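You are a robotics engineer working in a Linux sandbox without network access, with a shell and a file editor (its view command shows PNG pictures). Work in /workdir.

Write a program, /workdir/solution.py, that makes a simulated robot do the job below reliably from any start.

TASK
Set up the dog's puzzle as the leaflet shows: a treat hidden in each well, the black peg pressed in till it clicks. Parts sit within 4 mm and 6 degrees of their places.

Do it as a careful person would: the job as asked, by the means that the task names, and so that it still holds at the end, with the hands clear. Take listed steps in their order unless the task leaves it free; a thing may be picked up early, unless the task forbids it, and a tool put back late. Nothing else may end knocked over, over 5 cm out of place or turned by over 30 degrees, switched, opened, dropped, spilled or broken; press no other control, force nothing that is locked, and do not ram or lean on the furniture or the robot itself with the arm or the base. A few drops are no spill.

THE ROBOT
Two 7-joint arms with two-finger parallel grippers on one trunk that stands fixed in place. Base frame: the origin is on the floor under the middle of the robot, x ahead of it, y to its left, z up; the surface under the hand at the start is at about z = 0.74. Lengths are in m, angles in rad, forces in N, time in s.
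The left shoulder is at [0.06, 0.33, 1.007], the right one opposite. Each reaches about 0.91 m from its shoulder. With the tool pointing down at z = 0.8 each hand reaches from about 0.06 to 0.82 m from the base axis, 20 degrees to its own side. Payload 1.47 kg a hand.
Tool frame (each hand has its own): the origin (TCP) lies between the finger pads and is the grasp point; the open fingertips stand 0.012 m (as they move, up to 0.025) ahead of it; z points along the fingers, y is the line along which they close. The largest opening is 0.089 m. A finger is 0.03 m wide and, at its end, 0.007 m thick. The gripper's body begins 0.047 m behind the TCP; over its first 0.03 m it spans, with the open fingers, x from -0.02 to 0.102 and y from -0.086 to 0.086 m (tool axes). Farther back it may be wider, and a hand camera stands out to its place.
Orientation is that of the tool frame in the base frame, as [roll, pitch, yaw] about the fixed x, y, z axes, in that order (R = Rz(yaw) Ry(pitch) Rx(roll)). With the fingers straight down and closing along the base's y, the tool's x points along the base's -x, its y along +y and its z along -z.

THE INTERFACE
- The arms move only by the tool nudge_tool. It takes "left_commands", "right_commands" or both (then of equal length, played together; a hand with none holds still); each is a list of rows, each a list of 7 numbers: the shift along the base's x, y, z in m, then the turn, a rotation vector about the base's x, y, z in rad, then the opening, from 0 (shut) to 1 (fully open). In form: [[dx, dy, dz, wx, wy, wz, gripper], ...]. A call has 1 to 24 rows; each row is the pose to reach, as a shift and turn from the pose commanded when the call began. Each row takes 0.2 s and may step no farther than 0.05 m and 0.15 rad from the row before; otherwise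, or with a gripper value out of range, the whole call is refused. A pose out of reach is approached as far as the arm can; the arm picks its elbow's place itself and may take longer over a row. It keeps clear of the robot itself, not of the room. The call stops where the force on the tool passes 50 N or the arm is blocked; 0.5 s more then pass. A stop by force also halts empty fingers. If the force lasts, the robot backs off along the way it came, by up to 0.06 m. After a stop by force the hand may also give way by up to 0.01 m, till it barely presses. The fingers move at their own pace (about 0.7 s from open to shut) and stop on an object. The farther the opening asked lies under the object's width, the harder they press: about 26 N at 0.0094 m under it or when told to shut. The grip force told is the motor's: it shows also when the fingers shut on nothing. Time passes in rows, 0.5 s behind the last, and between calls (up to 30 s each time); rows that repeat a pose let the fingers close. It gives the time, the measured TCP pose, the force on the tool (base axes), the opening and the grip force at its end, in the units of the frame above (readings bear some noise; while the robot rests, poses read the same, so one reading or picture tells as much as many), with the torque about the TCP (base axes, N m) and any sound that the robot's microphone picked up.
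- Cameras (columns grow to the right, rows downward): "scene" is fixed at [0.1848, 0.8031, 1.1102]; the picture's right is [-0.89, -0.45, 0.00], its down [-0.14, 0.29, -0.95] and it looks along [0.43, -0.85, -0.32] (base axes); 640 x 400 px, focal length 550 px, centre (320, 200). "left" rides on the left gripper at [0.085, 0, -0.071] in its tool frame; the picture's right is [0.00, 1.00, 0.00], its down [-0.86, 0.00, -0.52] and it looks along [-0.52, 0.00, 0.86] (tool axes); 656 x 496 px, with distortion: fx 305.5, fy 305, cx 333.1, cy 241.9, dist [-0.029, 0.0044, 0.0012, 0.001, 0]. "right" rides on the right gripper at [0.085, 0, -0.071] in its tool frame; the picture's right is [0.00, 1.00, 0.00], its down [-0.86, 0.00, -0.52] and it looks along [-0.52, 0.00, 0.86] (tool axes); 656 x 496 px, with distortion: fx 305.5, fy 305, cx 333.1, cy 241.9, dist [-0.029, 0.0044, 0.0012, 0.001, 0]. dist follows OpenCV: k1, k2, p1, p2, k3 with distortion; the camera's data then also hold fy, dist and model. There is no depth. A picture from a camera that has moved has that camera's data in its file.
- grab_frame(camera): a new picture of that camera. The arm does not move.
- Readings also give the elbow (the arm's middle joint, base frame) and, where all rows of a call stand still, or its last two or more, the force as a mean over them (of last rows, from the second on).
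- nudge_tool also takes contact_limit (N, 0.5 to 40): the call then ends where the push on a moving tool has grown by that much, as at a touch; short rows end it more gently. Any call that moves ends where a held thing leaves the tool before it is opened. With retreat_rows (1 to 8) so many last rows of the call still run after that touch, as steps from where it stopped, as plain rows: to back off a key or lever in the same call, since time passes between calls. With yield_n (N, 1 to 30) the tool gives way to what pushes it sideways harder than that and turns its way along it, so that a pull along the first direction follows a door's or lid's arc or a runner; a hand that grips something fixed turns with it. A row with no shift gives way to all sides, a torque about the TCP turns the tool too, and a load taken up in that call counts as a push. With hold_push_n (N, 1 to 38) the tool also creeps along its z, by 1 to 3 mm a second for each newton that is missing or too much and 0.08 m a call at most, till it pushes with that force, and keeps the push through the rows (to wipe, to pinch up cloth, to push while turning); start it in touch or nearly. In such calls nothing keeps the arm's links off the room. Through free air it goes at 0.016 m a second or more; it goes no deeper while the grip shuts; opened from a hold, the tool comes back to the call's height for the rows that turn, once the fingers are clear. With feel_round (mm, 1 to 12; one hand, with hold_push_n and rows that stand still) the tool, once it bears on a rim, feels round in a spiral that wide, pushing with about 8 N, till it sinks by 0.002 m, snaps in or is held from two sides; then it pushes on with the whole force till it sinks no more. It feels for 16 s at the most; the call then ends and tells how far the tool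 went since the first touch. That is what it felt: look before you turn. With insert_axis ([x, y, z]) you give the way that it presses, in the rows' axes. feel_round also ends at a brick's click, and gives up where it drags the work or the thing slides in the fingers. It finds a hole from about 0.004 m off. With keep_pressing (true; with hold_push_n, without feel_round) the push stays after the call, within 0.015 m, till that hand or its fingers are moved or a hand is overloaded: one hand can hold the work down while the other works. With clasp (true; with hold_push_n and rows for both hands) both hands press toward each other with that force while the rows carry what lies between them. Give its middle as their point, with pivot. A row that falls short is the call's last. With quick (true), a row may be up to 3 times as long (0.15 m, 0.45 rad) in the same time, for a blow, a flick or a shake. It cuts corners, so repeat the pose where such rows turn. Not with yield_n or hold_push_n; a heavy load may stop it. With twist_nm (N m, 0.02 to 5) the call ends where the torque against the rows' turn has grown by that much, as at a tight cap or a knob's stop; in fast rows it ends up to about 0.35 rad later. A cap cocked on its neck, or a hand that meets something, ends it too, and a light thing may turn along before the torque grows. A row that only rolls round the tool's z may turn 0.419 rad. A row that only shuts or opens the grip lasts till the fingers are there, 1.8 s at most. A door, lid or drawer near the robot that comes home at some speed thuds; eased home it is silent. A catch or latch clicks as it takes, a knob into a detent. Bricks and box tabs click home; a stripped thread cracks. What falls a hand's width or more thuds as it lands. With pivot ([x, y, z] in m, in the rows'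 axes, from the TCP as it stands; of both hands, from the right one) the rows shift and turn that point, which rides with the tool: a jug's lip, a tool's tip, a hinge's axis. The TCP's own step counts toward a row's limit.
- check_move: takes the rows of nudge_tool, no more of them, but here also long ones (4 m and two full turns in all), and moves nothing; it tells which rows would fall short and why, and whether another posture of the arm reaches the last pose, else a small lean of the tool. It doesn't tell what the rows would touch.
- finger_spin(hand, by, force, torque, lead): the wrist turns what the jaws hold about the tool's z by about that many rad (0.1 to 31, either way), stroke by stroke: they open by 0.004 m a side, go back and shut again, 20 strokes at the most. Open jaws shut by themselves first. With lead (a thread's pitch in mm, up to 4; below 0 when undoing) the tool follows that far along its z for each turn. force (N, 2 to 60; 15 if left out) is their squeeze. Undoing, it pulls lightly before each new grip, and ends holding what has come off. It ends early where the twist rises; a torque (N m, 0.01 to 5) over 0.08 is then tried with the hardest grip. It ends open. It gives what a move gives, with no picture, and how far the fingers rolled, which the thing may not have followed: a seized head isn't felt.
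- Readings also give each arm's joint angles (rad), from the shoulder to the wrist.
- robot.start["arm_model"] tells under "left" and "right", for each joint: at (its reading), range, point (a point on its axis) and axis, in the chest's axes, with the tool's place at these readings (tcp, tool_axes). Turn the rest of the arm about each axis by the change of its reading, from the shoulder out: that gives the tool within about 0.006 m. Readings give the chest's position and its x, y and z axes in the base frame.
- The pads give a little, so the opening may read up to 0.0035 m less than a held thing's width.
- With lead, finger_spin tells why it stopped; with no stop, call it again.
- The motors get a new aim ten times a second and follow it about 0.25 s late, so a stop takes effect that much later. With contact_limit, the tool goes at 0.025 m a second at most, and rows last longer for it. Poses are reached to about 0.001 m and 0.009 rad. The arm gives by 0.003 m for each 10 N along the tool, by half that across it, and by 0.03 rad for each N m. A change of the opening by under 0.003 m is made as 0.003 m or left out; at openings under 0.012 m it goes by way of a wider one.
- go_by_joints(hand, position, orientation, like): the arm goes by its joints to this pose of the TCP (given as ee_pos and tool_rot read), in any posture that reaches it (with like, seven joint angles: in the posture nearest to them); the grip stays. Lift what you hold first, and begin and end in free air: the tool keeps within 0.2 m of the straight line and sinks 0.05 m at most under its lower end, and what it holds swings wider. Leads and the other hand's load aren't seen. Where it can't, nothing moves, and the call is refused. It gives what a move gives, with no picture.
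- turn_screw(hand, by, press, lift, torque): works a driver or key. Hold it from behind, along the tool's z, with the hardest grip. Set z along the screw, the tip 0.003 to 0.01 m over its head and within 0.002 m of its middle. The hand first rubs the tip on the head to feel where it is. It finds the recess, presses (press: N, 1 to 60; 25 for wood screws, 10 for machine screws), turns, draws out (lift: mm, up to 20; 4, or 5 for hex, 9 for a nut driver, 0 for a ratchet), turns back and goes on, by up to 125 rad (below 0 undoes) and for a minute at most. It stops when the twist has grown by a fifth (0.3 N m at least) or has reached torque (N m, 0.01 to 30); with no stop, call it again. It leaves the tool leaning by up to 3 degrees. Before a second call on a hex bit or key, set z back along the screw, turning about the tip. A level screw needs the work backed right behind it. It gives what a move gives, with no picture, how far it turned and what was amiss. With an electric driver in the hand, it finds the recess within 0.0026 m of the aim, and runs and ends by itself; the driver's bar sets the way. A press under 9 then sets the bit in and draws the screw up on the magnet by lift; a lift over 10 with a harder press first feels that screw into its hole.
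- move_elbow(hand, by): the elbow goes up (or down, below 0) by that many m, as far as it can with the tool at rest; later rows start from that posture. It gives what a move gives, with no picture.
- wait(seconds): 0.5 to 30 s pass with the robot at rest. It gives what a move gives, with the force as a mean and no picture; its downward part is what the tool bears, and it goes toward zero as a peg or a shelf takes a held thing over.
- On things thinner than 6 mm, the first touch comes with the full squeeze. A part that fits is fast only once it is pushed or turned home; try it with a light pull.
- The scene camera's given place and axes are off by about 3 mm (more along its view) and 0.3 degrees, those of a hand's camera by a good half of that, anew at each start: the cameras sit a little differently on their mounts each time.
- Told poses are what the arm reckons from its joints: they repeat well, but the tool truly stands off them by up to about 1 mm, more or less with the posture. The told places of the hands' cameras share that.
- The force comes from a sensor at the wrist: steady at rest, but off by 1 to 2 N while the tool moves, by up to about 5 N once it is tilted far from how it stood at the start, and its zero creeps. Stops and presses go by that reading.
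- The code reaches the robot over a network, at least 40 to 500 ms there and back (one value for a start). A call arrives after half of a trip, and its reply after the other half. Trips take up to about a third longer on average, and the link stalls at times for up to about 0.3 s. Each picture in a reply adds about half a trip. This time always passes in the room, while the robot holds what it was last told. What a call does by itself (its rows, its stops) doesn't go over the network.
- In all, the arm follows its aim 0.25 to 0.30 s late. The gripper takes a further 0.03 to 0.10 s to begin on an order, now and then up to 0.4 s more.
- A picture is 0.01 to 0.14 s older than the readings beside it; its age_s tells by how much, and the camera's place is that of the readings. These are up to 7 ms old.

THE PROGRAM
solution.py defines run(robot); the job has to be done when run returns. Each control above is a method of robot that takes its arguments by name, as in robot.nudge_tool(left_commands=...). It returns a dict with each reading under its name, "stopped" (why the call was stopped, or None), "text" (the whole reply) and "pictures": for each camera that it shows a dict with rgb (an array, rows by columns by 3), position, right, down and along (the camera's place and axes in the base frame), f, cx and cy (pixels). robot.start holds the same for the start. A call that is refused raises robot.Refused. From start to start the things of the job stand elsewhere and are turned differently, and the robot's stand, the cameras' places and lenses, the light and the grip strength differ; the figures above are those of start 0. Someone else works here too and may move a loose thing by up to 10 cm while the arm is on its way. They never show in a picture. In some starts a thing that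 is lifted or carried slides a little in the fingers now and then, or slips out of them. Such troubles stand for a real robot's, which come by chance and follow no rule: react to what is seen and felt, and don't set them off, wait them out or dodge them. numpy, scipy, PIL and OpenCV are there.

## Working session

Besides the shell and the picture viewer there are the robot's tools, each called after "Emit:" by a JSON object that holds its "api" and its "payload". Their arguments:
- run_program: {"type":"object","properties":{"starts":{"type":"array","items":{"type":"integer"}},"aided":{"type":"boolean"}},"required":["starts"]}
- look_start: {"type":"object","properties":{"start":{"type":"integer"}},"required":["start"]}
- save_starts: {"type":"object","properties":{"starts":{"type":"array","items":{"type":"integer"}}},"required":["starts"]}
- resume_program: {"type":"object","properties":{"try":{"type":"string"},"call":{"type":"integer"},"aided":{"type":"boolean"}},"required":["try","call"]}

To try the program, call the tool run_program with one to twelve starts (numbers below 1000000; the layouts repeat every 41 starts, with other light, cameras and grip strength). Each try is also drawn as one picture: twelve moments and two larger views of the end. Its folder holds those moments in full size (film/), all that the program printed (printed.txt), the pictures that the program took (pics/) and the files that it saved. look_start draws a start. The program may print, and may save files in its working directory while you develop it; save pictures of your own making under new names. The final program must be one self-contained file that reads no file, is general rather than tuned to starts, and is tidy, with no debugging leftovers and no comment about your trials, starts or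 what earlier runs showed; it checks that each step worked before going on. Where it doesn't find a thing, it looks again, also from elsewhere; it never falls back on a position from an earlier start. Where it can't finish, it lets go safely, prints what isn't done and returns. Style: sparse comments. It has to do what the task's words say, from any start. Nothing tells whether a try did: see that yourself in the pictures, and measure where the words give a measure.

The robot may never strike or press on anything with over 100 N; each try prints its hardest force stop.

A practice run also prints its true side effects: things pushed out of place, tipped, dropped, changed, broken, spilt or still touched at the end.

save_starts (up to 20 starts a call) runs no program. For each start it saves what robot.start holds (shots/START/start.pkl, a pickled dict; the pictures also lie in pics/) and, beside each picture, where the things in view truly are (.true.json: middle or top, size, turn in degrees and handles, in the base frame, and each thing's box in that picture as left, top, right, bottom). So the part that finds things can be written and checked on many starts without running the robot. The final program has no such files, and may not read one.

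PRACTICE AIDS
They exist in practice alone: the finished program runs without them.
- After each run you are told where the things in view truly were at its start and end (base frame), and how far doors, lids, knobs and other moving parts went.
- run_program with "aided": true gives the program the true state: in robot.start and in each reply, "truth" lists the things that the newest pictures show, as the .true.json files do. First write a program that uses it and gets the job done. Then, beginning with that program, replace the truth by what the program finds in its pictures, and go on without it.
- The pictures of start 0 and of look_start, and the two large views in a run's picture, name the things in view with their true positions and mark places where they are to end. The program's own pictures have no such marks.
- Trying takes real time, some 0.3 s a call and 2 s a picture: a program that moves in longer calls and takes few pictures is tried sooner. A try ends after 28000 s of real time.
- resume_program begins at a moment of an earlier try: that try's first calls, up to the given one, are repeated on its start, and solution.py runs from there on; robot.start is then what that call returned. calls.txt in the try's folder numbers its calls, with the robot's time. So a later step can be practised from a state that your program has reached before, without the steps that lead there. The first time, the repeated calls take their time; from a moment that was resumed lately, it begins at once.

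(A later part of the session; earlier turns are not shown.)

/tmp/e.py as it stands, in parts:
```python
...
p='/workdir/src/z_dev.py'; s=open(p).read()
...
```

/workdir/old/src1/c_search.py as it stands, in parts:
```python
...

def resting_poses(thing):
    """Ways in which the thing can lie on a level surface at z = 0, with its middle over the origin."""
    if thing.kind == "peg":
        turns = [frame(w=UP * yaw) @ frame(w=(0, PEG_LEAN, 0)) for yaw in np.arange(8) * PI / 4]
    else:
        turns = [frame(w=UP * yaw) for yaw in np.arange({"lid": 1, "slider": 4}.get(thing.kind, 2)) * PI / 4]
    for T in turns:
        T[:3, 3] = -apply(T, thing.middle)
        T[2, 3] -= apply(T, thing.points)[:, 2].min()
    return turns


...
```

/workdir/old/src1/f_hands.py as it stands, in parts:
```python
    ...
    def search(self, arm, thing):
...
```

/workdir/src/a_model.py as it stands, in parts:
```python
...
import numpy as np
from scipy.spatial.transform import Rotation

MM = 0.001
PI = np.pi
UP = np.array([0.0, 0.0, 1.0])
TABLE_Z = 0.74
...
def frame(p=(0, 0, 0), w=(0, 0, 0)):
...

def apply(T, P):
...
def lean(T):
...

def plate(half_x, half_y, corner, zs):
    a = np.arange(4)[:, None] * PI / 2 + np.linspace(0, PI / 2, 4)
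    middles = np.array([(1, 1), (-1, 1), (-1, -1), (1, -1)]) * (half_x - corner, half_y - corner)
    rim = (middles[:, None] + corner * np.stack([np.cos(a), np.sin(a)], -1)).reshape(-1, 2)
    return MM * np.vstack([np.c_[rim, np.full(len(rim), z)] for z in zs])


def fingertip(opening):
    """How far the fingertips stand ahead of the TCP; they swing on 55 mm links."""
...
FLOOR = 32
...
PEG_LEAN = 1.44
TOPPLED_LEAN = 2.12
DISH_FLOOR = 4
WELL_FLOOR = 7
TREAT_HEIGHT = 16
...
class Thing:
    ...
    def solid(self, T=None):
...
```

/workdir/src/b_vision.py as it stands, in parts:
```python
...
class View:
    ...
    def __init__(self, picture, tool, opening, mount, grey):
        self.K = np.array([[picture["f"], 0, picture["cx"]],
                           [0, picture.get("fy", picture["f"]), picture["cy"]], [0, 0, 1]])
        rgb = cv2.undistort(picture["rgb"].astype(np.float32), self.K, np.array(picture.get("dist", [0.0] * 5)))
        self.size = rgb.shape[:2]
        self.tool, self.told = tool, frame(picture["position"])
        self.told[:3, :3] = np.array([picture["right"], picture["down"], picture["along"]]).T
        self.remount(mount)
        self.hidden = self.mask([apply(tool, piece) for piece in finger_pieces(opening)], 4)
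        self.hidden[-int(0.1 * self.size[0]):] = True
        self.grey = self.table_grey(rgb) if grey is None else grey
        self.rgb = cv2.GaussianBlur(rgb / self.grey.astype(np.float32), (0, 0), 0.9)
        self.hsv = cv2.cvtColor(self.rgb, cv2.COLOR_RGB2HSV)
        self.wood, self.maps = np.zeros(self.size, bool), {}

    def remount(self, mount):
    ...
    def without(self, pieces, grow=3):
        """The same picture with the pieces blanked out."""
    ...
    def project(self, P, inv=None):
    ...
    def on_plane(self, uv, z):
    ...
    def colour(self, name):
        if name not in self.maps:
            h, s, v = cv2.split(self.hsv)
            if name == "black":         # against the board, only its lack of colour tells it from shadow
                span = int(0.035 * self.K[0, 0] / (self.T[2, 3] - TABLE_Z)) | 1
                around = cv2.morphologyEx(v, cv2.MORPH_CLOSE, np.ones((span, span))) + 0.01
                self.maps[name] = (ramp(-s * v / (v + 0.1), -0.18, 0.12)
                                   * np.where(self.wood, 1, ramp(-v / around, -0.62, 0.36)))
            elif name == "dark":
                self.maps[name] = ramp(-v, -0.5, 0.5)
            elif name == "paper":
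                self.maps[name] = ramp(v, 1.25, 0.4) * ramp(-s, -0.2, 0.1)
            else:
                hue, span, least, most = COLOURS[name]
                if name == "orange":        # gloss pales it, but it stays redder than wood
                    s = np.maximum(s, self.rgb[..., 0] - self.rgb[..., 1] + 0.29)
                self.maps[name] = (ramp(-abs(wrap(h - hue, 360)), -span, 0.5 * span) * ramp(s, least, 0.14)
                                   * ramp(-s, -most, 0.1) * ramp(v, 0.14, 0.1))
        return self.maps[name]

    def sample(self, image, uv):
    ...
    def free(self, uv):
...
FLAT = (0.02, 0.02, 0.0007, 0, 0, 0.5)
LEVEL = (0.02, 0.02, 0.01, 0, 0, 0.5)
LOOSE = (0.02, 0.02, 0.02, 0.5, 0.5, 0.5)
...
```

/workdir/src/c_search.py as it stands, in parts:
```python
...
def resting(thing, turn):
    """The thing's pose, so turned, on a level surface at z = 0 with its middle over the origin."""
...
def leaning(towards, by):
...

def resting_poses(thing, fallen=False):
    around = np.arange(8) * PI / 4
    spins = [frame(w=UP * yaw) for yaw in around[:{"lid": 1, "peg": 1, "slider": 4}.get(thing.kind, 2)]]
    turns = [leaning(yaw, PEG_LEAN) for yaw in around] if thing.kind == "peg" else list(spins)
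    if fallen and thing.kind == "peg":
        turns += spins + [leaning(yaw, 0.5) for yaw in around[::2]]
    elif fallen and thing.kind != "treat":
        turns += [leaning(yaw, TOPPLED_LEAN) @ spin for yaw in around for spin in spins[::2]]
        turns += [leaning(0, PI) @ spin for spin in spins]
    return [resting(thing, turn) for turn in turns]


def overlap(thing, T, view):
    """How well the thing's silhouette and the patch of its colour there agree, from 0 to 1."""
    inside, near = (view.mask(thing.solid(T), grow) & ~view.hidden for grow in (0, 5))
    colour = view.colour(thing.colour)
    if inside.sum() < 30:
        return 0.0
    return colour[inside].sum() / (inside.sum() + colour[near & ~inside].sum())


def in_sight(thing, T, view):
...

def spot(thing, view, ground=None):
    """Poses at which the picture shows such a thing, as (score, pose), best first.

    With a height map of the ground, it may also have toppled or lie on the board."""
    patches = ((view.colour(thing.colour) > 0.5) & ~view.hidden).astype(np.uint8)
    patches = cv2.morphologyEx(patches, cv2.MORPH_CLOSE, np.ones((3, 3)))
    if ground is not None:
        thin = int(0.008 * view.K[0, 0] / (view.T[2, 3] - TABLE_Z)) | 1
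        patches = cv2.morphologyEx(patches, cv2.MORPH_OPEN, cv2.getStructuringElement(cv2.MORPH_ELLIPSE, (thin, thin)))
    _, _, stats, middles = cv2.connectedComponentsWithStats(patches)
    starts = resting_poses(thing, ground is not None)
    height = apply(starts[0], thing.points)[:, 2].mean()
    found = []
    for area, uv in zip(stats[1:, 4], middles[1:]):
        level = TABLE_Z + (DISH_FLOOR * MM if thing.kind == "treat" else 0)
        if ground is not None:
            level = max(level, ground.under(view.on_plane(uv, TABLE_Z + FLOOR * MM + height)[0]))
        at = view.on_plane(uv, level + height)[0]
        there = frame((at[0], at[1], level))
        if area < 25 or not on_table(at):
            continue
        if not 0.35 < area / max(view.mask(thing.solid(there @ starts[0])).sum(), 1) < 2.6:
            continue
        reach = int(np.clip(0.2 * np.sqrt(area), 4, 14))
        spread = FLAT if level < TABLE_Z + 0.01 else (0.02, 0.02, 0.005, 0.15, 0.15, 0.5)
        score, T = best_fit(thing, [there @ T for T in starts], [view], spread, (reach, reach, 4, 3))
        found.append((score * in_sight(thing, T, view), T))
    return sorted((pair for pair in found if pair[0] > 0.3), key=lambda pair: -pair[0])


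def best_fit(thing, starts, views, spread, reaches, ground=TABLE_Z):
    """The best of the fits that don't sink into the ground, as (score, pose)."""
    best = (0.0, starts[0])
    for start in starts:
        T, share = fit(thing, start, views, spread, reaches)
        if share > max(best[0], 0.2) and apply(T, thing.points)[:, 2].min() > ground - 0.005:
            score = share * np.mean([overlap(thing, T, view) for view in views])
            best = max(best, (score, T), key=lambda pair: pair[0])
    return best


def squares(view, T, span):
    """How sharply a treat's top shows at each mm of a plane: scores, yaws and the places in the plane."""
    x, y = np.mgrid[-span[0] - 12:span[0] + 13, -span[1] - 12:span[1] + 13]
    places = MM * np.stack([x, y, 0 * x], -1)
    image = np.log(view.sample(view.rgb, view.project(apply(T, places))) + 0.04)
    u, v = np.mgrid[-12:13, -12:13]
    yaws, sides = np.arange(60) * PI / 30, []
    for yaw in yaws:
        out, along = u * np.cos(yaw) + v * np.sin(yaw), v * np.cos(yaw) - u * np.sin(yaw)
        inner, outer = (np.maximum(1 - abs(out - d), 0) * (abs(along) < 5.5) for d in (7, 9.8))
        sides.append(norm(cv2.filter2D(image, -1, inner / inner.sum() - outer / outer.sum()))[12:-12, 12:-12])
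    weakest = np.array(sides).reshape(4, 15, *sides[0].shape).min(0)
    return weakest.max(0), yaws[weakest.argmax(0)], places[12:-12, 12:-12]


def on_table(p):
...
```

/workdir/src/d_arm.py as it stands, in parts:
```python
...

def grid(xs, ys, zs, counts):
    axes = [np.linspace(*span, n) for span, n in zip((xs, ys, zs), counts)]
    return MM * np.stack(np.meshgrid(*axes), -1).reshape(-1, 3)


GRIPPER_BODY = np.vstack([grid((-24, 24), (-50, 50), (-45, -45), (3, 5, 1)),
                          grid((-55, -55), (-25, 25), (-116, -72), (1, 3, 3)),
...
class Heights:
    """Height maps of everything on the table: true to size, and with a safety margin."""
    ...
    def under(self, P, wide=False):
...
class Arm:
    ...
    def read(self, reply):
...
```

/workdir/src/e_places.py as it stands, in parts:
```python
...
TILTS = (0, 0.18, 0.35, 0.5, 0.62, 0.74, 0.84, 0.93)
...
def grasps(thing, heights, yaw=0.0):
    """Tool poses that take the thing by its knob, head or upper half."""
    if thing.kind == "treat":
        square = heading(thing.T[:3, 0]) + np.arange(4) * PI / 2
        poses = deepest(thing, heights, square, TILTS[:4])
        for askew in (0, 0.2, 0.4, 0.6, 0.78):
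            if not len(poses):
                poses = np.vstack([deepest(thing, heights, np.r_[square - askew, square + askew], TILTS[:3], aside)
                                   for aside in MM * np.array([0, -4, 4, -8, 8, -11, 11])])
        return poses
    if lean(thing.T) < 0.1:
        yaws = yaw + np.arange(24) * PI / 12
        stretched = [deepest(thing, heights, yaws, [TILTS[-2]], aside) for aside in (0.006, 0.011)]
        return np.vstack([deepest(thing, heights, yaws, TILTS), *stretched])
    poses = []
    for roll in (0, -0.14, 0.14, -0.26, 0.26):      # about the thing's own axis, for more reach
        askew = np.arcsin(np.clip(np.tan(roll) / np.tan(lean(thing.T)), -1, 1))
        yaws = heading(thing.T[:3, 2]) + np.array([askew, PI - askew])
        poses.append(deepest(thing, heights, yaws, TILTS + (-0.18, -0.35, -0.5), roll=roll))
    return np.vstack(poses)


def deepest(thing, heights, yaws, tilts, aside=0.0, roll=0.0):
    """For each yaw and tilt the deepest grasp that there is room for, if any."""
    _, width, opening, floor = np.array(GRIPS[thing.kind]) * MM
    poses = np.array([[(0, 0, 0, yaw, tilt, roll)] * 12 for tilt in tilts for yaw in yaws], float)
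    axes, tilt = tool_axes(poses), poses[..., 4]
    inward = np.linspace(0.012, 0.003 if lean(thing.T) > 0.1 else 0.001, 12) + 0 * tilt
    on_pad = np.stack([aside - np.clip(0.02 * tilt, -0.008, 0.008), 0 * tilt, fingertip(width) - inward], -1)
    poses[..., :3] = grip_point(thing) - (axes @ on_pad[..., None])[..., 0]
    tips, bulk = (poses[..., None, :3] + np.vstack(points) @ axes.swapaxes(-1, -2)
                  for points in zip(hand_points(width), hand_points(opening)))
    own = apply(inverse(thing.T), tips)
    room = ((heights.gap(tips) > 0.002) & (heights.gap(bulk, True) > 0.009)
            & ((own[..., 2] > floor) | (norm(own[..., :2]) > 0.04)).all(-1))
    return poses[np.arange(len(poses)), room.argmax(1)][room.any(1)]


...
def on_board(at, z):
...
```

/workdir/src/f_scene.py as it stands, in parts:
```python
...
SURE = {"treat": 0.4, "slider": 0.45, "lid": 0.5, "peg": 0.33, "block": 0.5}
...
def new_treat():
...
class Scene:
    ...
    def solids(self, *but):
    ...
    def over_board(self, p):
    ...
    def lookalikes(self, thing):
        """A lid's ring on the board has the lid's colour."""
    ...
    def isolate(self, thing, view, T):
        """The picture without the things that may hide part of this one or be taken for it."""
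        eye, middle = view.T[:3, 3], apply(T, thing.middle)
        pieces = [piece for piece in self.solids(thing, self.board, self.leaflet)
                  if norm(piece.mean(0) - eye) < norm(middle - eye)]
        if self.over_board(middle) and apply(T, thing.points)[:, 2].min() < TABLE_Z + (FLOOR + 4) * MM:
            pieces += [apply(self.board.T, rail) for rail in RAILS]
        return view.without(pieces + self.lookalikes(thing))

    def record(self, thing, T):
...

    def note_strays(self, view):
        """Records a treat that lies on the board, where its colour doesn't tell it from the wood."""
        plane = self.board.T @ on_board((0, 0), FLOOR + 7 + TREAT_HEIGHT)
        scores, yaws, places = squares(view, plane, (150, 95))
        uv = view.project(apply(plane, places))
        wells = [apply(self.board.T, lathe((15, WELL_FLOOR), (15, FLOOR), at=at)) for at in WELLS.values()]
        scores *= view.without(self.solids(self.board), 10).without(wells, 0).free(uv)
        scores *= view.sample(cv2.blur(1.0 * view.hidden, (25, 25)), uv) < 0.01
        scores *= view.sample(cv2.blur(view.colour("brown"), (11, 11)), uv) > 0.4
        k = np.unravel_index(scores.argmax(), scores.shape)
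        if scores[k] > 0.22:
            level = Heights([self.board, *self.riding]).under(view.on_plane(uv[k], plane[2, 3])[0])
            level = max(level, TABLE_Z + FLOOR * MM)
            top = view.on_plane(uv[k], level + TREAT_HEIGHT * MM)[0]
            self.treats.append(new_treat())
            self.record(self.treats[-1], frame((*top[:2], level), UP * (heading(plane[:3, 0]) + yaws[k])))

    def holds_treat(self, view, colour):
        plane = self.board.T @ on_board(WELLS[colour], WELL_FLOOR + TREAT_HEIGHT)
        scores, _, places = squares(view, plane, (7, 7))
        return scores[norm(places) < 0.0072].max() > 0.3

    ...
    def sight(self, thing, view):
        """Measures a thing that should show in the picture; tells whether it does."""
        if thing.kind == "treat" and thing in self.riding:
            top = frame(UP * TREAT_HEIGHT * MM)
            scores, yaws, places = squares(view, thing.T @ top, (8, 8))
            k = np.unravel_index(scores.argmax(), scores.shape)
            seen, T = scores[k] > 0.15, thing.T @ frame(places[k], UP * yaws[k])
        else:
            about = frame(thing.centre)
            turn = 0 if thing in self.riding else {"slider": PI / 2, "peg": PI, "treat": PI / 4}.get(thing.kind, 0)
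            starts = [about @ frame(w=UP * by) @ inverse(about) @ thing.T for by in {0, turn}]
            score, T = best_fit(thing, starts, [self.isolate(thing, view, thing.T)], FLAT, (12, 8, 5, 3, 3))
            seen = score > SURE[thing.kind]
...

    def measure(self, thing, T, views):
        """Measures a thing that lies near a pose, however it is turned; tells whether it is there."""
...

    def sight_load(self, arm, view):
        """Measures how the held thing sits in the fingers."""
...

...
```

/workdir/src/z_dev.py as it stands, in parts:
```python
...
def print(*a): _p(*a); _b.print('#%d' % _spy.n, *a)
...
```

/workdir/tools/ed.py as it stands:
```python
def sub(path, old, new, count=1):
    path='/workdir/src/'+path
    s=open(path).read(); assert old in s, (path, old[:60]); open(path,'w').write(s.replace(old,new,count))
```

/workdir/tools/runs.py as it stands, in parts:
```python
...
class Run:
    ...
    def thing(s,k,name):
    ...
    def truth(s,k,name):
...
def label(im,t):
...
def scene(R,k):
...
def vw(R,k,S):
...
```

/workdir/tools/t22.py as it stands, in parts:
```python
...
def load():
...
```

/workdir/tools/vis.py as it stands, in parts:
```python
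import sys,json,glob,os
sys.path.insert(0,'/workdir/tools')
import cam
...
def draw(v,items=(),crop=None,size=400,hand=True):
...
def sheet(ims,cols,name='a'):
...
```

View /workdir/view/a.png

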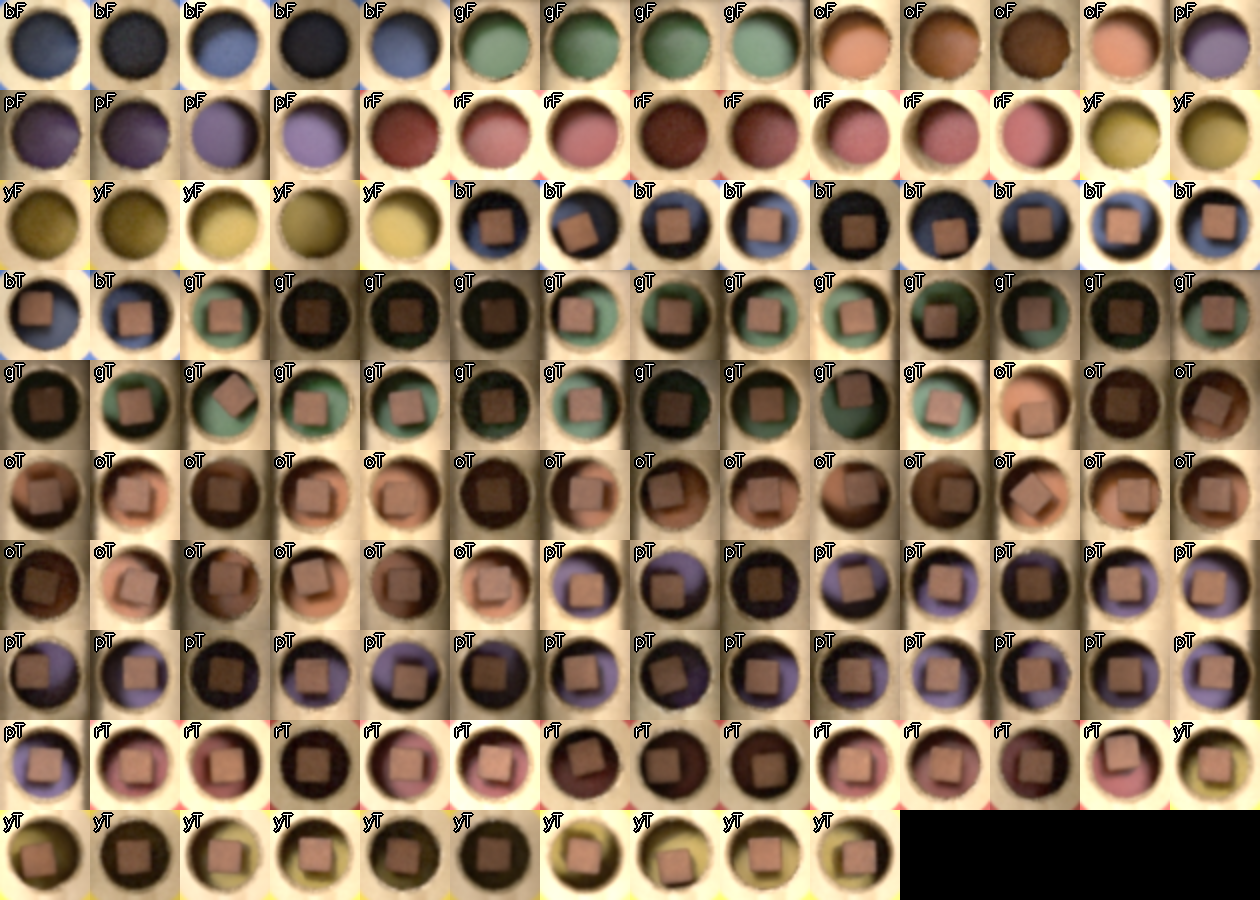

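```bash
cd /workdir; cat > /tmp/t.py <<'EOF'
import pickle,numpy as np,cv2
np.set_printoptions(precision=2,suppress=True,linewidth=200)
D=pickle.load(open('/tmp/wells.pkl','rb')); PI=np.pi
norm=lambda v:np.linalg.norm(v,axis=-1)
def f(im,d=(7,9.8)):
    image=np.log(im+.04); u,v=np.mgrid[-12:13,-12:13]; sides=[]
    for yaw in np.arange(60)*PI/30:
        out,along=u*np.cos(yaw)+v*np.sin(yaw),v*np.cos(yaw)-u*np.sin(yaw)
        inner,outer=(np.maximum(1-abs(out-x),0)*(abs(along)<5.5) for x in d)
        sides.append(norm(cv2.filter2D(image,-1,inner/inner.sum()-outer/outer.sum())))
    s=np.sort(np.array(sides).reshape(4,15,45,45),0)
    disc=(np.hypot(u,v)<6.5)/1.; disc/=disc.sum()
    mean=cv2.filter2D(image,-1,disc); sd=np.sqrt(np.maximum(cv2.filter2D(image**2,-1,disc)-mean**2,0).sum(-1))
    return s[0].max(0),np.sqrt(s[0]*s[1]).max(0),sd
x,y=np.mgrid[-22:23,-22:23]; ok=np.hypot(x,y)<7.2
F=[f(o[5]) for o in D]; t=np.array([o[4] for o in D])
for name,g in dict(s=lambda s,g,sd:s,s1=lambda s,g,sd:s-sd,s2=lambda s,g,sd:s-2*sd,g1=lambda s,g,sd:g-sd,g2=lambda s,g,sd:g-2*sd).items():
    r=np.array([g(*x)[ok].max() for x in F]); print(name,np.sort(r[~t])[-6:],np.sort(r[t])[:8])
EOF
python /tmp/t.py
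```

```text
s [0.21 0.22 0.23 0.24 0.26 0.28] [0.35 0.37 0.37 0.42 0.44 0.44 0.45 0.45]
s1 [0.08 0.08 0.09 0.09 0.1  0.13] [0.27 0.3  0.31 0.31 0.33 0.36 0.37 0.37]
s2 [0.01 0.01 0.02 0.04 0.05 0.07] [0.19 0.22 0.24 0.24 0.25 0.26 0.29 0.3 ]
g1 [0.09 0.1  0.11 0.11 0.12 0.14] [0.28 0.33 0.36 0.41 0.42 0.44 0.45 0.46]
g2 [0.02 0.03 0.03 0.05 0.05 0.08] [0.22 0.26 0.27 0.32 0.34 0.37 0.37 0.38]
```

```bash
cd /workdir; cat > /tmp/e4.py <<'EOF'
import sys,re; sys.path.insert(0,'/workdir/tools')
from ed import sub
a='a_model.py'
sub(a,'from scipy.spatial.transform import Rotation','from scipy.ndimage import gaussian_filter\nfrom scipy.spatial import Delaunay\nfrom scipy.spatial.transform import Rotation')
sub(a,'TOPPLED_LEAN = 2.12\n','')
sub(a,'''def plate(half_x''','''def grid(xs, ys, zs, counts):
    axes = [np.linspace(*span, n) for span, n in zip((xs, ys, zs), counts)]
    return MM * np.stack(np.meshgrid(*axes, indexing="ij"), -1).reshape(-1, 3)


def plate(half_x''')
sub('d_arm.py','''def grid(xs, ys, zs, counts):
    axes = [np.linspace(*span, n) for span, n in zip((xs, ys, zs), counts)]
    return MM * np.stack(np.meshgrid(*axes), -1).reshape(-1, 3)


''','')
s=open('/workdir/src/c_search.py').read()
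i,j=s.index('def resting_poses'),s.index('def overlap')
s=s[:i]+'''def resting_poses(thing):
    around = np.arange({"peg": 8, "slider": 4, "lid": 1}.get(thing.kind, 2)) * PI / 4
    return [resting(thing, leaning(yaw, PEG_LEAN if thing.kind == "peg" else 0)) for yaw in around]


'''+s[j:]
i,j=s.index('def spot(thing'),s.index('def best_fit')
s=s[:i]+'''def patches(view, colour, thinnest):
    """Size and middle, in pixels, of the colour's patches that are at least so thick."""
    mask = ((view.colour(colour) > 0.5) & ~view.hidden).astype(np.uint8)
    mask = cv2.morphologyEx(mask, cv2.MORPH_CLOSE, np.ones((3, 3)))
    thin = int(thinnest * view.scale) | 1
    mask = cv2.morphologyEx(mask, cv2.MORPH_OPEN, cv2.getStructuringElement(cv2.MORPH_ELLIPSE, (thin, thin)))
    _, _, stats, middles = cv2.connectedComponentsWithStats(mask)
    return [(area, uv) for area, uv in zip(stats[1:, 4], middles[1:]) if area >= 25]


def glimpses(thing, view, level, thinnest=0.0):
    """Places at that level where a patch has the thing's colour and about its size, with the patch's area."""
    lying = resting_poses(thing)[0]
    height = apply(lying, thing.points)[:, 2].mean()
    for area, uv in patches(view, thing.colour, thinnest):
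        there = frame(view.on_plane(uv, level + height)[0] - height * UP)
        if on_table(there[:3, 3]) and 0.35 < area / max(view.mask(thing.solid(there @ lying)).sum(), 1) < 2.6:
            yield there, area


def spot(thing, view):
    """Poses at which the picture shows such a thing resting on the table, as (score, pose), best first."""
    found = []
    for there, area in glimpses(thing, view, TABLE_Z + (DISH_FLOOR * MM if thing.kind == "treat" else 0)):
        reach = int(np.clip(0.2 * np.sqrt(area), 4, 14))
        score, T = best_fit(thing, [there @ T for T in resting_poses(thing)], [view], FLAT, (reach, reach, 4, 3))
        found.append((score * in_sight(thing, T, view), T))
    return sorted((pair for pair in found if pair[0] > 0.3), key=lambda pair: -pair[0])


def carve(thing, views, near):
    """Likely poses of a thing near a point, however it is turned: they fill what has its colour in all pictures."""
    cells = grid(*[(-90, 90)] * 3, [61] * 3)
    shown = 1.0 * (near[2] + cells[:, 2] > TABLE_Z)
    for view in views:
        uv = view.project(near + cells).reshape(61, -1, 2)
        shown *= np.where(view.free(uv), 0.1 + 0.9 * view.sample(view.colour(thing.colour), uv), 0.5).ravel()
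    places = np.argsort(-gaussian_filter(shown.reshape(61, 61, 61), 2).ravel() * (norm(cells) < 0.05))[:400]
    body = grid(*zip(thing.points.min(0) / MM, thing.points.max(0) / MM), [9] * 3)
    body = body[np.any([Delaunay(piece).find_simplex(body) >= 0 for piece in thing.pieces], 0)]
    found = []
    for turn in Rotation.random(800, np.random.default_rng(0)).as_rotvec():
        T = frame(w=turn) @ frame(-body.mean(0))
        filled = shown[places[:, None] + np.round(apply(T, body) / 0.003).astype(int) @ (61 * 61, 61, 1)].mean(1)
        found.append((filled.max(), frame(near + cells[places[filled.argmax()]]) @ T))
    poses = []
    for _, T in sorted(found, key=lambda pair: -pair[0]):
        if len(poses) < 6 and all(T[:3, 2] @ other[:3, 2] < 0.94 for other in poses):
            poses.append(T)
    return poses + [T @ frame(w=UP * PI / 2) for T in poses if thing.kind == "slider"]


'''+s[j:]
open('/workdir/src/c_search.py','w').write(s)
c='c_search.py'
sub(c,'''    """How sharply a treat's top shows at each mm of a plane: scores, yaws and the places in the plane."""''','''    """How well an even, sharp-edged square like a treat's top shows at each mm of a plane: scores, yaws, places."""''')
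sub(c,'''outer / outer.sum()))[12:-12, 12:-12])
    weakest = np.array(sides).reshape(4, 15, *sides[0].shape).min(0)
    return weakest.max(0), yaws[weakest.argmax(0)], places[12:-12, 12:-12]''','''outer / outer.sum())))
    weakest = np.array(sides).reshape(4, 15, *x.shape).min(0)
    mean, power = (cv2.blur(image ** n, (11, 11)) for n in (1, 2))
    scores = weakest.max(0) - np.sqrt(np.maximum(power - mean ** 2, 0).sum(-1))
    return [result[12:-12, 12:-12] for result in (scores, yaws[weakest.argmax(0)], places)]''')
b='b_vision.py'
sub(b,'''        self.remount(mount)
''','''        self.remount(mount)
        self.scale = picture["f"] / (self.T[2, 3] - TABLE_Z)
''')
sub(b,'int(0.035 * self.K[0, 0] / (self.T[2, 3] - TABLE_Z)) | 1','int(0.035 * self.scale) | 1')
f='f_scene.py'
s=open('/workdir/src/'+f).read()
i,j=s.index('    def note_strays'),s.index('    def holds_treat')
s=s[:i]+'''    def note_stray(self, views):
        """Records a treat on the board, where only its shape and height tell it from the wood."""
        ground, best = Heights([self.board, *self.riding]), (0.12, None)
        for level in (FLOOR, 39, 46):
            top = self.board.T @ on_board((0, 0), level + TREAT_HEIGHT)
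            scores, yaws, places = np.array([squares(view, top, (150, 95)) for view in views], object).T
            P = apply(top, places[0])
            for view, score in zip(views, scores):
                brown = view.colour("brown") * ~view.without(self.solids(self.board, *self.parts)).hidden
                score *= view.sample(cv2.blur(brown, (11, 11)), view.project(P)) > 0.7
            agreed = np.median(np.stack(scores), 0) * (abs(ground.under(P) + TREAT_HEIGHT * MM - top[2, 3]) < 0.008)
            k = np.unravel_index(agreed.argmax(), agreed.shape)
            if agreed[k] > best[0]:
                yaw = yaws[np.argmax([score[k] for score in scores])][k]
                best = (agreed[k], top @ frame(places[0][k] - TREAT_HEIGHT * MM * UP, UP * yaw))
        if best[1] is not None:
            self.treats.append(new_treat())
            self.record(self.treats[-1], best[1])

'''+s[j:]
i,j=s.index('    def measure'),s.index('    def sight_load')
s=s[:i]+'''    def measure(self, thing, near, views):
        """Measures a thing that lies near a point, however it is turned; tells whether it is there."""
        others = self.solids(self.board, self.leaflet, thing) if thing.kind == "treat" else self.lookalikes(thing)
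        starts = carve(thing, [view.without(others) for view in views], near)
        middle, reaches = apply(starts[0], thing.middle), (10, 8, 5, 3, 3)
        views = [self.isolate(thing, view, starts[0]) for view in views]
        below = frame((*middle[:2], Heights([self.board]).under(middle)))
        score, level = best_fit(thing, [below @ T for T in resting_poses(thing)], views, LEVEL, reaches)
        better, askew = best_fit(thing, starts + [level], views, LOOSE, reaches)
        on_bare_table = apply(askew, thing.points)[:, 2].min() < TABLE_Z + 0.002 and score > 0.6
        score, T = (better, askew) if better > score + (0.25 if on_bare_table else 0.08) else (score, level)
        if score > SURE[thing.kind]:
            self.record(thing, T)
            thing.score = 1.0
        return score > SURE[thing.kind]

'''+s[j:]
open('/workdir/src/'+f,'w').write(s)
sub(f,'.max() > 0.3','.max() > 0.19')
sub(f,'seen, T = scores[k] > 0.15','seen, T = scores[k] > 0.1')
sub(f,'''        if self.over_board(middle) and apply(T, thing.points)[:, 2].min() < TABLE_Z + (FLOOR + 4) * MM:''','''        if self.over_board(middle) and lean(T) < 0.1 and T[2, 3] < TABLE_Z + (FLOOR + 4) * MM:''')
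sub(c,'def best_fit(thing, starts, views, spread, reaches, ground=TABLE_Z):','def best_fit(thing, starts, views, spread, reaches):')
sub(c,"that don't sink into the ground","that don't sink into the table")
sub(c,'.min() > ground - 0.005','.min() > TABLE_Z - 0.005')
e='e_places.py'
sub(e,'np.r_[square - askew, square + askew], TILTS[:3], aside)','np.r_[square - askew, square + askew], TILTS[:5], aside)')
sub(e,'for aside in (0.006, 0.011)]','for aside in (-0.002, 0.003)]')
sub(e,'aside=0.0, roll=0.0):','aside=None, roll=0.0):')
sub(e,'''    """For each yaw and tilt the deepest grasp that there is room for, if any."""''','''    """For each yaw and tilt the deepest grasp that there is room for, if any; aside is off the pads' middle."""''')
sub(e,'''    on_pad = np.stack([aside - np.clip(0.02 * tilt, -0.008, 0.008), 0 * tilt, fingertip(width) - inward], -1)''','''    aside = np.clip(-0.02 * tilt, -0.008, 0.008) if aside is None else aside + 0 * tilt
    on_pad = np.stack([aside, 0 * tilt, fingertip(width) - inward], -1)''')
EOF
python /tmp/e4.py; grep -n "examine\b" runs/015_*/log.txt | grep -v "view_of" | cut -c1-190
```

```text
runs/015_start12/log.txt:89:    examine True [0.91] treat [593.2   -6.66 747.38] yaw 82.9 lean 0.0 | err [ 1.2  -0.66 -0.62] yaw -97.0 tilt 0
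runs/015_start12/log.txt:198:    examine True [0.91] treat [735.47 129.92 751.39] yaw 15.2 lean 0.0 | err [ 1.47 -0.08 -0.61] yaw -75.0 tilt 0
runs/015_start12/log.txt:445:    examine True [0.90] blue lid [618.97   9.44 758.86] yaw 1.1 lean 0.0 | err [ 0.97  0.44 -0.14] yaw 96.0 tilt 0
runs/015_start13/log.txt:210:    examine True [0.78] purple slider [ 653.99 -193.28  794.6 ] yaw 69.3 lean 8.1 | err [-0.01 -0.28  0.6 ] yaw -111.0 tilt 9
runs/015_start14/log.txt:245:    examine True [0.42] peg [ 633.31 -291.02  789.29] yaw 20.2 lean 82.5 | err [-0.69  2.98  1.29] yaw 93.0 tilt 100
runs/015_start14/log.txt:260:    examine True [0.44] peg [ 635.24 -292.86  787.63] yaw 6.8 lean 101.4 | err [ 1.24  1.14 -0.37] yaw 93.0 tilt 100
runs/015_start14/log.txt:300:    examine True [0.55] peg [ 474.68 -393.31  749.78] yaw -107.4 lean 82.5 | err [ 1.68  0.69 -0.22] yaw 165.0 tilt 82
runs/015_start14/log.txt:326:    examine False [0.17] None
runs/015_start14/log.txt:333:    examine False [0.19] None
runs/015_start14/log.txt:351:    examine False [0.19] None
runs/015_start14/log.txt:396:    examine False [0.20] None
runs/015_start14/log.txt:419:    examine False [0.08] None
runs/015_start14/log.txt:426:    examine False [0.28] None
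runs/015_start15/log.txt:117:    examine True [0.76] treat [638.16 251.55 751.62] yaw 75.4 lean 0.0 | err [-0.84  0.55 -0.38] yaw -104.0 tilt 0
runs/015_start15/log.txt:152:    examine True [0.86] green slider [ 594.74 -414.22  756.68] yaw -11.4 lean 0.0 | err [ 0.74 -0.22 -0.32] yaw 169.0 tilt 0
runs/015_start15/log.txt:172:    examine True [0.80] green slider [686.64  33.09 798.27] yaw 0.4 lean 0.0 | err [0.64 0.09 0.27] yaw -180.0 tilt 0
runs/015_start15/log.txt:224:    examine True [0.93] orange slider [616.21 -96.   776.9 ] yaw 155.5 lean 42.1 | err [ 0.21  0.   -0.1 ] yaw 156.0 tilt 43
runs/015_start15/log.txt:335:    examine True [0.56] peg [ 539.85 -270.29  749.38] yaw 90.1 lean 82.5 | err [-0.15 -1.29 -0.62] yaw -26.0 tilt 82
runs/015_start15/log.txt:493:    examine True [0.82] red lid [545.56 302.92 759.62] yaw -1.0 lean 0.0 | err [-0.44  0.92  0.62] yaw 96.0 tilt 0
runs/015_start16/log.txt:165:    examine True [0.95] orange slider [ 770.91 -568.44  757.08] yaw 12.3 lean 0.0 | err [ 0.91 -0.44  0.08] yaw 12.0 tilt 0
runs/015_start16/log.txt:193:    examine True [0.98] orange slider [ 446.18 -167.51  789.49] yaw -151.9 lean 0.0 | err [ 0.18 -0.51  0.49] yaw 28.0 tilt 0
runs/015_start16/log.txt:260:    examine True [0.51] peg [ 545.54 -231.97  749.89] yaw -131.9 lean 82.5 | err [ 0.54  0.03 -0.11] yaw -40.0 tilt 82
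runs/015_start16/log.txt:301:    examine True [0.40] peg [ 439.26 -340.86  746.41] yaw -19.4 lean 82.5 | err [ 0.26 -2.86 -3.59] yaw -65.0 tilt 82
runs/015_start16/log.txt:324:    examine True [0.55] peg [ 580.98 -406.28  749.55] yaw 155.9 lean 82.5 | err [ 0.98 -0.28 -0.45] yaw -112.0 tilt 82
runs/015_start16/log.txt:378:    examine False [0.18] None
runs/015_start16/log.txt:391:    examine False [0.18] None
runs/015_start16/log.txt:411:    examine False [0.14] None
runs/015_start16/log.txt:438:    examine False [0.16] None
runs/015_start16/log.txt:449:    examine False [0.19] None
runs/015_start16/log.txt:468:    examine False [0.13] None
runs/015_start17/log.txt:141:    examine False [0.35] None
runs/015_start17/log.txt:154:    examine True [0.90] green slider [ 547.46 -289.77  769.4 ] yaw 111.4 lean 43.5 | err [ 0.46  0.23 -0.6 ] yaw -69.0 tilt 44
runs/015_start17/log.txt:182:    examine True [0.70] green slider [ 498.76 -208.45  788.82] yaw -103.5 lean 0.0 | err [ 0.76  0.55 -0.18] yaw -103.0 tilt 0
runs/015_start17/log.txt:287:    examine True [0.47] peg [ 531.36 -138.73  782.87] yaw 152.7 lean 82.5 | err [ 0.36 -3.73 -7.13] yaw -121.0 tilt 116
runs/015_start17/log.txt:304:    examine False [0.30] None
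runs/015_start17/log.txt:311:    examine True [0.52] peg [ 531.41 -139.23  783.18] yaw 150.7 lean 82.5 | err [ 0.41 -4.23 -6.82] yaw -121.0 tilt 116
runs/015_start17/log.txt:326:    examine True [0.47] peg [ 531.36 -139.03  783.09] yaw 152.2 lean 82.5 | err [ 0.36 -4.03 -6.91] yaw -121.0 tilt 116
runs/015_start17/log.txt:342:    examine True [0.55] peg [ 531.33 -138.72  782.53] yaw 153.9 lean 82.5 | err [ 0.33 -3.72 -7.47] yaw -121.0 tilt 116
runs/015_start17/log.txt:358:    examine True [0.49] peg [ 531.85 -132.99  792.78] yaw 10.9 lean 112.2 | err [0.85 2.01 2.78] yaw -121.0 tilt 116
runs/015_start17/log.txt:374:    examine True [0.49] peg [ 530.84 -140.19  783.06] yaw 147.4 lean 82.5 | err [-0.16 -5.19 -6.94] yaw -121.0 tilt 116
runs/015_start17/log.txt:389:    examine False [0.34] None
runs/015_start17/log.txt:396:    examine True [0.48] peg [ 531.57 -132.17  782.92] yaw 173.7 lean 82.5 | err [ 0.57  2.83 -7.08] yaw -121.0 tilt 116
runs/015_start18/log.txt:136:    examine True [0.53] treat [631.39 122.46 747.43] yaw 18.5 lean 0.0 | err [-0.61  0.46 -0.57] yaw -71.0 tilt 0
runs/015_start18/log.txt:275:    examine True [0.56] peg [ 650.32 -383.48  749.77] yaw 103.0 lean 82.5 | err [-0.68 -1.48 -0.23] yaw -173.0 tilt 82
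runs/015_start18/log.txt:290:    examine True [0.56] peg [ 650.31 -383.36  749.73] yaw 103.0 lean 82.5 | err [-0.69 -1.36 -0.27] yaw -173.0 tilt 82
runs/015_start18/log.txt:304:    examine True [0.56] peg [ 650.28 -383.24  749.62] yaw 103.0 lean 82.5 | err [-0.72 -1.24 -0.38] yaw -173.0 tilt 82
runs/015_start18/log.txt:318:    examine True [0.57] peg [ 650.31 -383.41  749.58] yaw 103.0 lean 82.5 | err [-0.69 -1.41 -0.42] yaw -173.0 tilt 82
runs/015_start18/log.txt:342:    examine True [0.57] peg [ 583.2  -281.92  749.83] yaw -135.3 lean 82.5 | err [-0.8   0.08 -0.17] yaw 130.0 tilt 82
runs/015_start18/log.txt:365:    examine True [0.58] peg [ 530.21 -351.07  749.73] yaw 53.3 lean 82.5 | err [-0.79 -1.07 -0.27] yaw 137.0 tilt 82
runs/015_start18/log.txt:415:    examine False [0.09] None
runs/015_start19/log.txt:89:    examine True [0.92] treat [616.92 179.1  745.98] yaw 8.5 lean 0.0 | err [-1.08  0.1  -2.02] yaw -82.0 tilt 0
runs/015_start19/log.txt:327:    examine True [0.49] treat [647.82  91.45 746.04] yaw 42.2 lean 0.0 | err [-1.18 -0.55 -1.96] yaw -139.0 tilt 0
runs/015_start19/log.txt:339:    examine True [0.50] treat [647.92  91.49 746.07] yaw 41.9 lean 0.0 | err [-1.08 -0.51 -1.93] yaw -139.0 tilt 0
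runs/015_start19/log.txt:352:    examine True [0.49] treat [647.82  91.56 745.62] yaw 42.2 lean 0.0 | err [-1.18 -0.44 -2.38] yaw -139.0 tilt 0
runs/015_start19/log.txt:366:    examine True [0.59] treat [647.74  91.66 745.45] yaw 40.9 lean 0.0 | err [-1.26 -0.34 -2.55] yaw -139.0 tilt 0
runs/015_start19/log.txt:379:    examine True [0.49] treat [647.95  91.48 745.88] yaw 41.8 lean 0.0 | err [-1.05 -0.52 -2.12] yaw -139.0 tilt 0
runs/015_start19/log.txt:392:    examine True [0.49] treat [647.65  91.89 745.83] yaw 41.9 lean 0.0 | err [-1.35 -0.11 -2.17] yaw -139.0 tilt 0
runs/015_start19/log.txt:405:    examine True [0.62] treat [647.72  91.86 745.8 ] yaw 40.5 lean 0.0 | err [-1.28 -0.14 -2.2 ] yaw -139.0 tilt 0
```

```bash
cd /workdir; cat > tools/t24.py <<'EOF'
import os; os.environ['OMP_NUM_THREADS']=os.environ['OPENBLAS_NUM_THREADS']='1'
from runs import *
import re,time,vis
cv2.setNumThreads(1)
def episodes(pat):
    out=[]
    for d in sorted(glob.glob('/workdir/runs/'+pat)):
        ks=[]; name=None; seen=set(); R=Run(os.path.basename(d))
        for ln in open(d+'/log.txt'):
            m=re.search(r'LOOK (\d+)',ln)
            if m: ks.append(int(m[1]))
            m=re.search(r'the ((\w+ )?(peg|slider|lid|treat))',ln)
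            if m and ln.startswith('Trying'): name=m[1]
            if ln.strip().startswith('examine') and 'FAILED' not in ln:
                m=re.search(r'\] ((\w+ )?(peg|slider|lid|treat))',ln); nm=m[1] if m else name
                v=R.view(ks[-1]); ts=R.truth(ks[-1],nm) or R.truth(ks[-2],nm)
                if not ts: continue
                u=min(ts,key=lambda t:norm(v.project(np.array(t['centre']))-(333,202)))
                if norm(v.project(np.array(u['centre']))-(333,202))>90: continue
                key=(nm,tuple(np.round(np.array(u['centre'])*200)))
                if sum(k[0]==key for k in seen)<2: seen.add((key,ks[-1])); out.append((os.path.basename(d),ks[-3:],nm,u))
    return out
def one(e):
    run,ks,nm,u=e; R=Run(run); S=scene(R,ks[-1]); views=[vw(R,k,S) for k in ks]
    t=new_treat() if nm=='treat' else [p for p in S.parts if p.name==nm][0]; t.T=None; S.riding.pop(t,None)
    near=np.array(u['centre'])+np.random.default_rng(ks[0]).normal(0,.008,3); t0=time.process_time(); sc=[]
    bf=vis.best_fit
    def b(*a): r=bf(*a); sc.append(r); return r
    vis.best_fit=b; cv=vis.carve; st=[]
    def c(*a): r=cv(*a); st.extend(r); return r
    vis.carve=c
    ok=S.measure(t,near,views); vis.best_fit=bf; vis.carve=cv
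    T=t.T if ok else sc[1][1]
    ims=[label(draw(v,[(t,T)],(v.project(np.array(u['centre'])),70),140,False),'') for v in views]
    return '%s %s %s %s %.2f %.2f | carve %s lean %.0f | err %s lean %.0f true %s cpu %.1f'%(run[-7:],ks[-1],nm,ok,sc[0][0],sc[1][0],((apply(st[0],t.middle)-u['centre'])*1000).round(),np.degrees(lean(st[0])),((apply(T,t.middle)-u['centre'])*1000).round(1),np.degrees(lean(T)),u['tilt'],time.process_time()-t0),label(np.hstack(ims),'%s %d %s'%(run[-2:],ks[-1],ok))
if __name__=='__main__':
    from multiprocessing import Pool
    E=[e for e in episodes(sys.argv[1]) if len(sys.argv)<3 or e[2].endswith(sys.argv[2])]; ims=[]
    for o,im in Pool(2).imap(one,E): print(o,flush=True); ims.append(im)
    sheet(ims,3)
EOF
python tools/t24.py "015_*"
```

```text
start12 19 treat True 0.90 0.92 | carve [-0. -0.  2.] lean 109 | err [ 1.1 -0.6 -0.7] lean 0 true 0 cpu 1.2
start12 38 treat True 0.91 0.92 | carve [3. 1. 1.] lean 87 | err [ 1.5 -0.  -0.5] lean 0 true 0 cpu 0.9
start12 73 blue lid True 0.90 0.90 | carve [ 1.  1. -0.] lean 3 | err [ 0.8  0.3 -0.1] lean 0 true 0 cpu 0.6
start13 33 purple slider True 0.64 0.87 | carve [  7. -14. -13.] lean 90 | err [ 0.  -0.5  0.5] lean 9 true 9 cpu 1.2
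start14 38 peg True 0.36 0.54 | carve [7. 2. 2.] lean 98 | err [ 1.3  0.9 -0.4] lean 101 true 100 cpu 0.8
start14 42 peg True 0.36 0.55 | carve [3. 2. 1.] lean 98 | err [ 1.3  1.  -0.2] lean 102 true 100 cpu 0.8
start14 50 peg True 0.64 0.69 | carve [ 4. -1.  0.] lean 83 | err [ 1.6  0.4 -0.8] lean 83 true 82 cpu 0.8
start14 56 peg False 0.00 0.28 | carve [-5. 14. 10.] lean 52 | err [-0.1 -8.   1.2] lean 27 true 0 cpu 0.7
start14 59 peg False 0.00 0.26 | carve [ 4. 11.  4.] lean 27 | err [ 0.9 10.3  2.9] lean 31 true 0 cpu 1.2
start15 22 treat True 0.77 0.82 | carve [0. 1. 2.] lean 105 | err [-0.8  0.5 -0.4] lean 0 true 0 cpu 0.9
start15 29 green slider True 0.88 0.88 | carve [2. 0. 0.] lean 3 | err [ 0.8 -0.3 -0.3] lean 0 true 0 cpu 1.3
start15 33 green slider True 0.81 0.84 | carve [ -9.  10. -22.] lean 73 | err [0.5 0.1 0.2] lean 0 true 0 cpu 1.1
start15 41 orange slider True 0.13 0.92 | carve [-1. -4. -7.] lean 68 | err [ 0.2 -0.1 -0.2] lean 42 true 43 cpu 1.1
start15 58 peg True 0.67 0.77 | carve [ 2. -4. -2.] lean 84 | err [ 0.2 -1.1 -0.6] lean 83 true 82 cpu 0.9
start15 81 red lid True 0.83 0.84 | carve [2. 0. 1.] lean 3 | err [-0.4  1.   0.6] lean 0 true 0 cpu 0.6
start16 29 orange slider True 0.94 0.94 | carve [ 7. 10.  3.] lean 117 | err [ 0.8 -0.4 -0.1] lean 0 true 0 cpu 1.3
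start16 35 orange slider True 0.71 0.74 | carve [-12.   6. -12.] lean 80 | err [ 0.4 -0.4  0.5] lean 0 true 0 cpu 0.9
start16 46 peg True 0.58 0.61 | carve [ 3. -1. -2.] lean 79 | err [ 0.7  0.  -0.2] lean 83 true 82 cpu 1.0
start16 59 peg True 0.54 0.62 | carve [-0. -2. -4.] lean 81 | err [ 0.7  0.  -0.3] lean 83 true 82 cpu 0.8
start16 64 peg True 0.72 0.77 | carve [ 4. -4. -1.] lean 88 | err [ 1.  -0.5 -0.6] lean 83 true 82 cpu 0.9
start16 78 peg True 0.38 0.39 | carve [-1. -2.  1.] lean 84 | err [-1.  -2.9 -5. ] lean 83 true 82 cpu 0.9
start16 82 peg True 0.36 0.35 | carve [-2. -5. -2.] lean 91 | err [-0.7 -3.  -4.1] lean 83 true 82 cpu 0.9
start17 26 green slider True 0.20 0.91 | carve [-1.  0. -1.] lean 61 | err [ 0.4  0.4 -0.5] lean 44 true 44 cpu 0.9
start17 31 green slider True 0.00 0.92 | carve [ 2. -1. -1.] lean 52 | err [ 0.4  0.3 -0.5] lean 44 true 44 cpu 1.0
start17 37 green slider False 0.35 0.39 | carve [-15.  -5. -13.] lean 82 | err [-3.2 -3.3 -2.9] lean 8 true 0 cpu 0.9
start17 53 peg True 0.24 0.51 | carve [-2.  2.  1.] lean 112 | err [0.7 0.3 0.4] lean 116 true 116 cpu 0.8
start17 57 peg True 0.23 0.54 | carve [0. 3. 2.] lean 117 | err [0.7 0.3 0.2] lean 116 true 116 cpu 1.0
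start18 26 treat True 0.62 0.62 | carve [-1. -0.  3.] lean 98 | err [-0.5  0.5 -0.5] lean 0 true 0 cpu 1.5
start18 46 peg True 0.74 0.75 | carve [-0. -2. -2.] lean 80 | err [-0.6 -1.5 -0.5] lean 83 true 82 cpu 0.9
start18 50 peg True 0.69 0.72 | carve [-0. -5. -0.] lean 80 | err [-0.6 -1.4 -0.6] lean 83 true 82 cpu 0.8
start18 63 peg True 0.68 0.71 | carve [-0. -2. -2.] lean 80 | err [-0.7  0.  -0.4] lean 83 true 82 cpu 0.8
start18 68 peg True 0.74 0.75 | carve [-0. -4. -3.] lean 79 | err [-0.7 -1.3 -0.5] lean 83 true 82 cpu 0.8
start19 19 treat True 0.91 0.92 | carve [-0. -0.  2.] lean 79 | err [-1.   0.3 -2. ] lean 0 true 0 cpu 0.9
start19 53 treat True 0.16 0.40 | carve [  7. -35.  34.] lean 137 | err [  9.5 -36.5  35.4] lean 141 true 0 cpu 0.8
start19 56 treat False 0.19 0.37 | carve [  7. -35.  34.] lean 137 | err [  9.9 -36.3  35.4] lean 141 true 0 cpu 1.0
```

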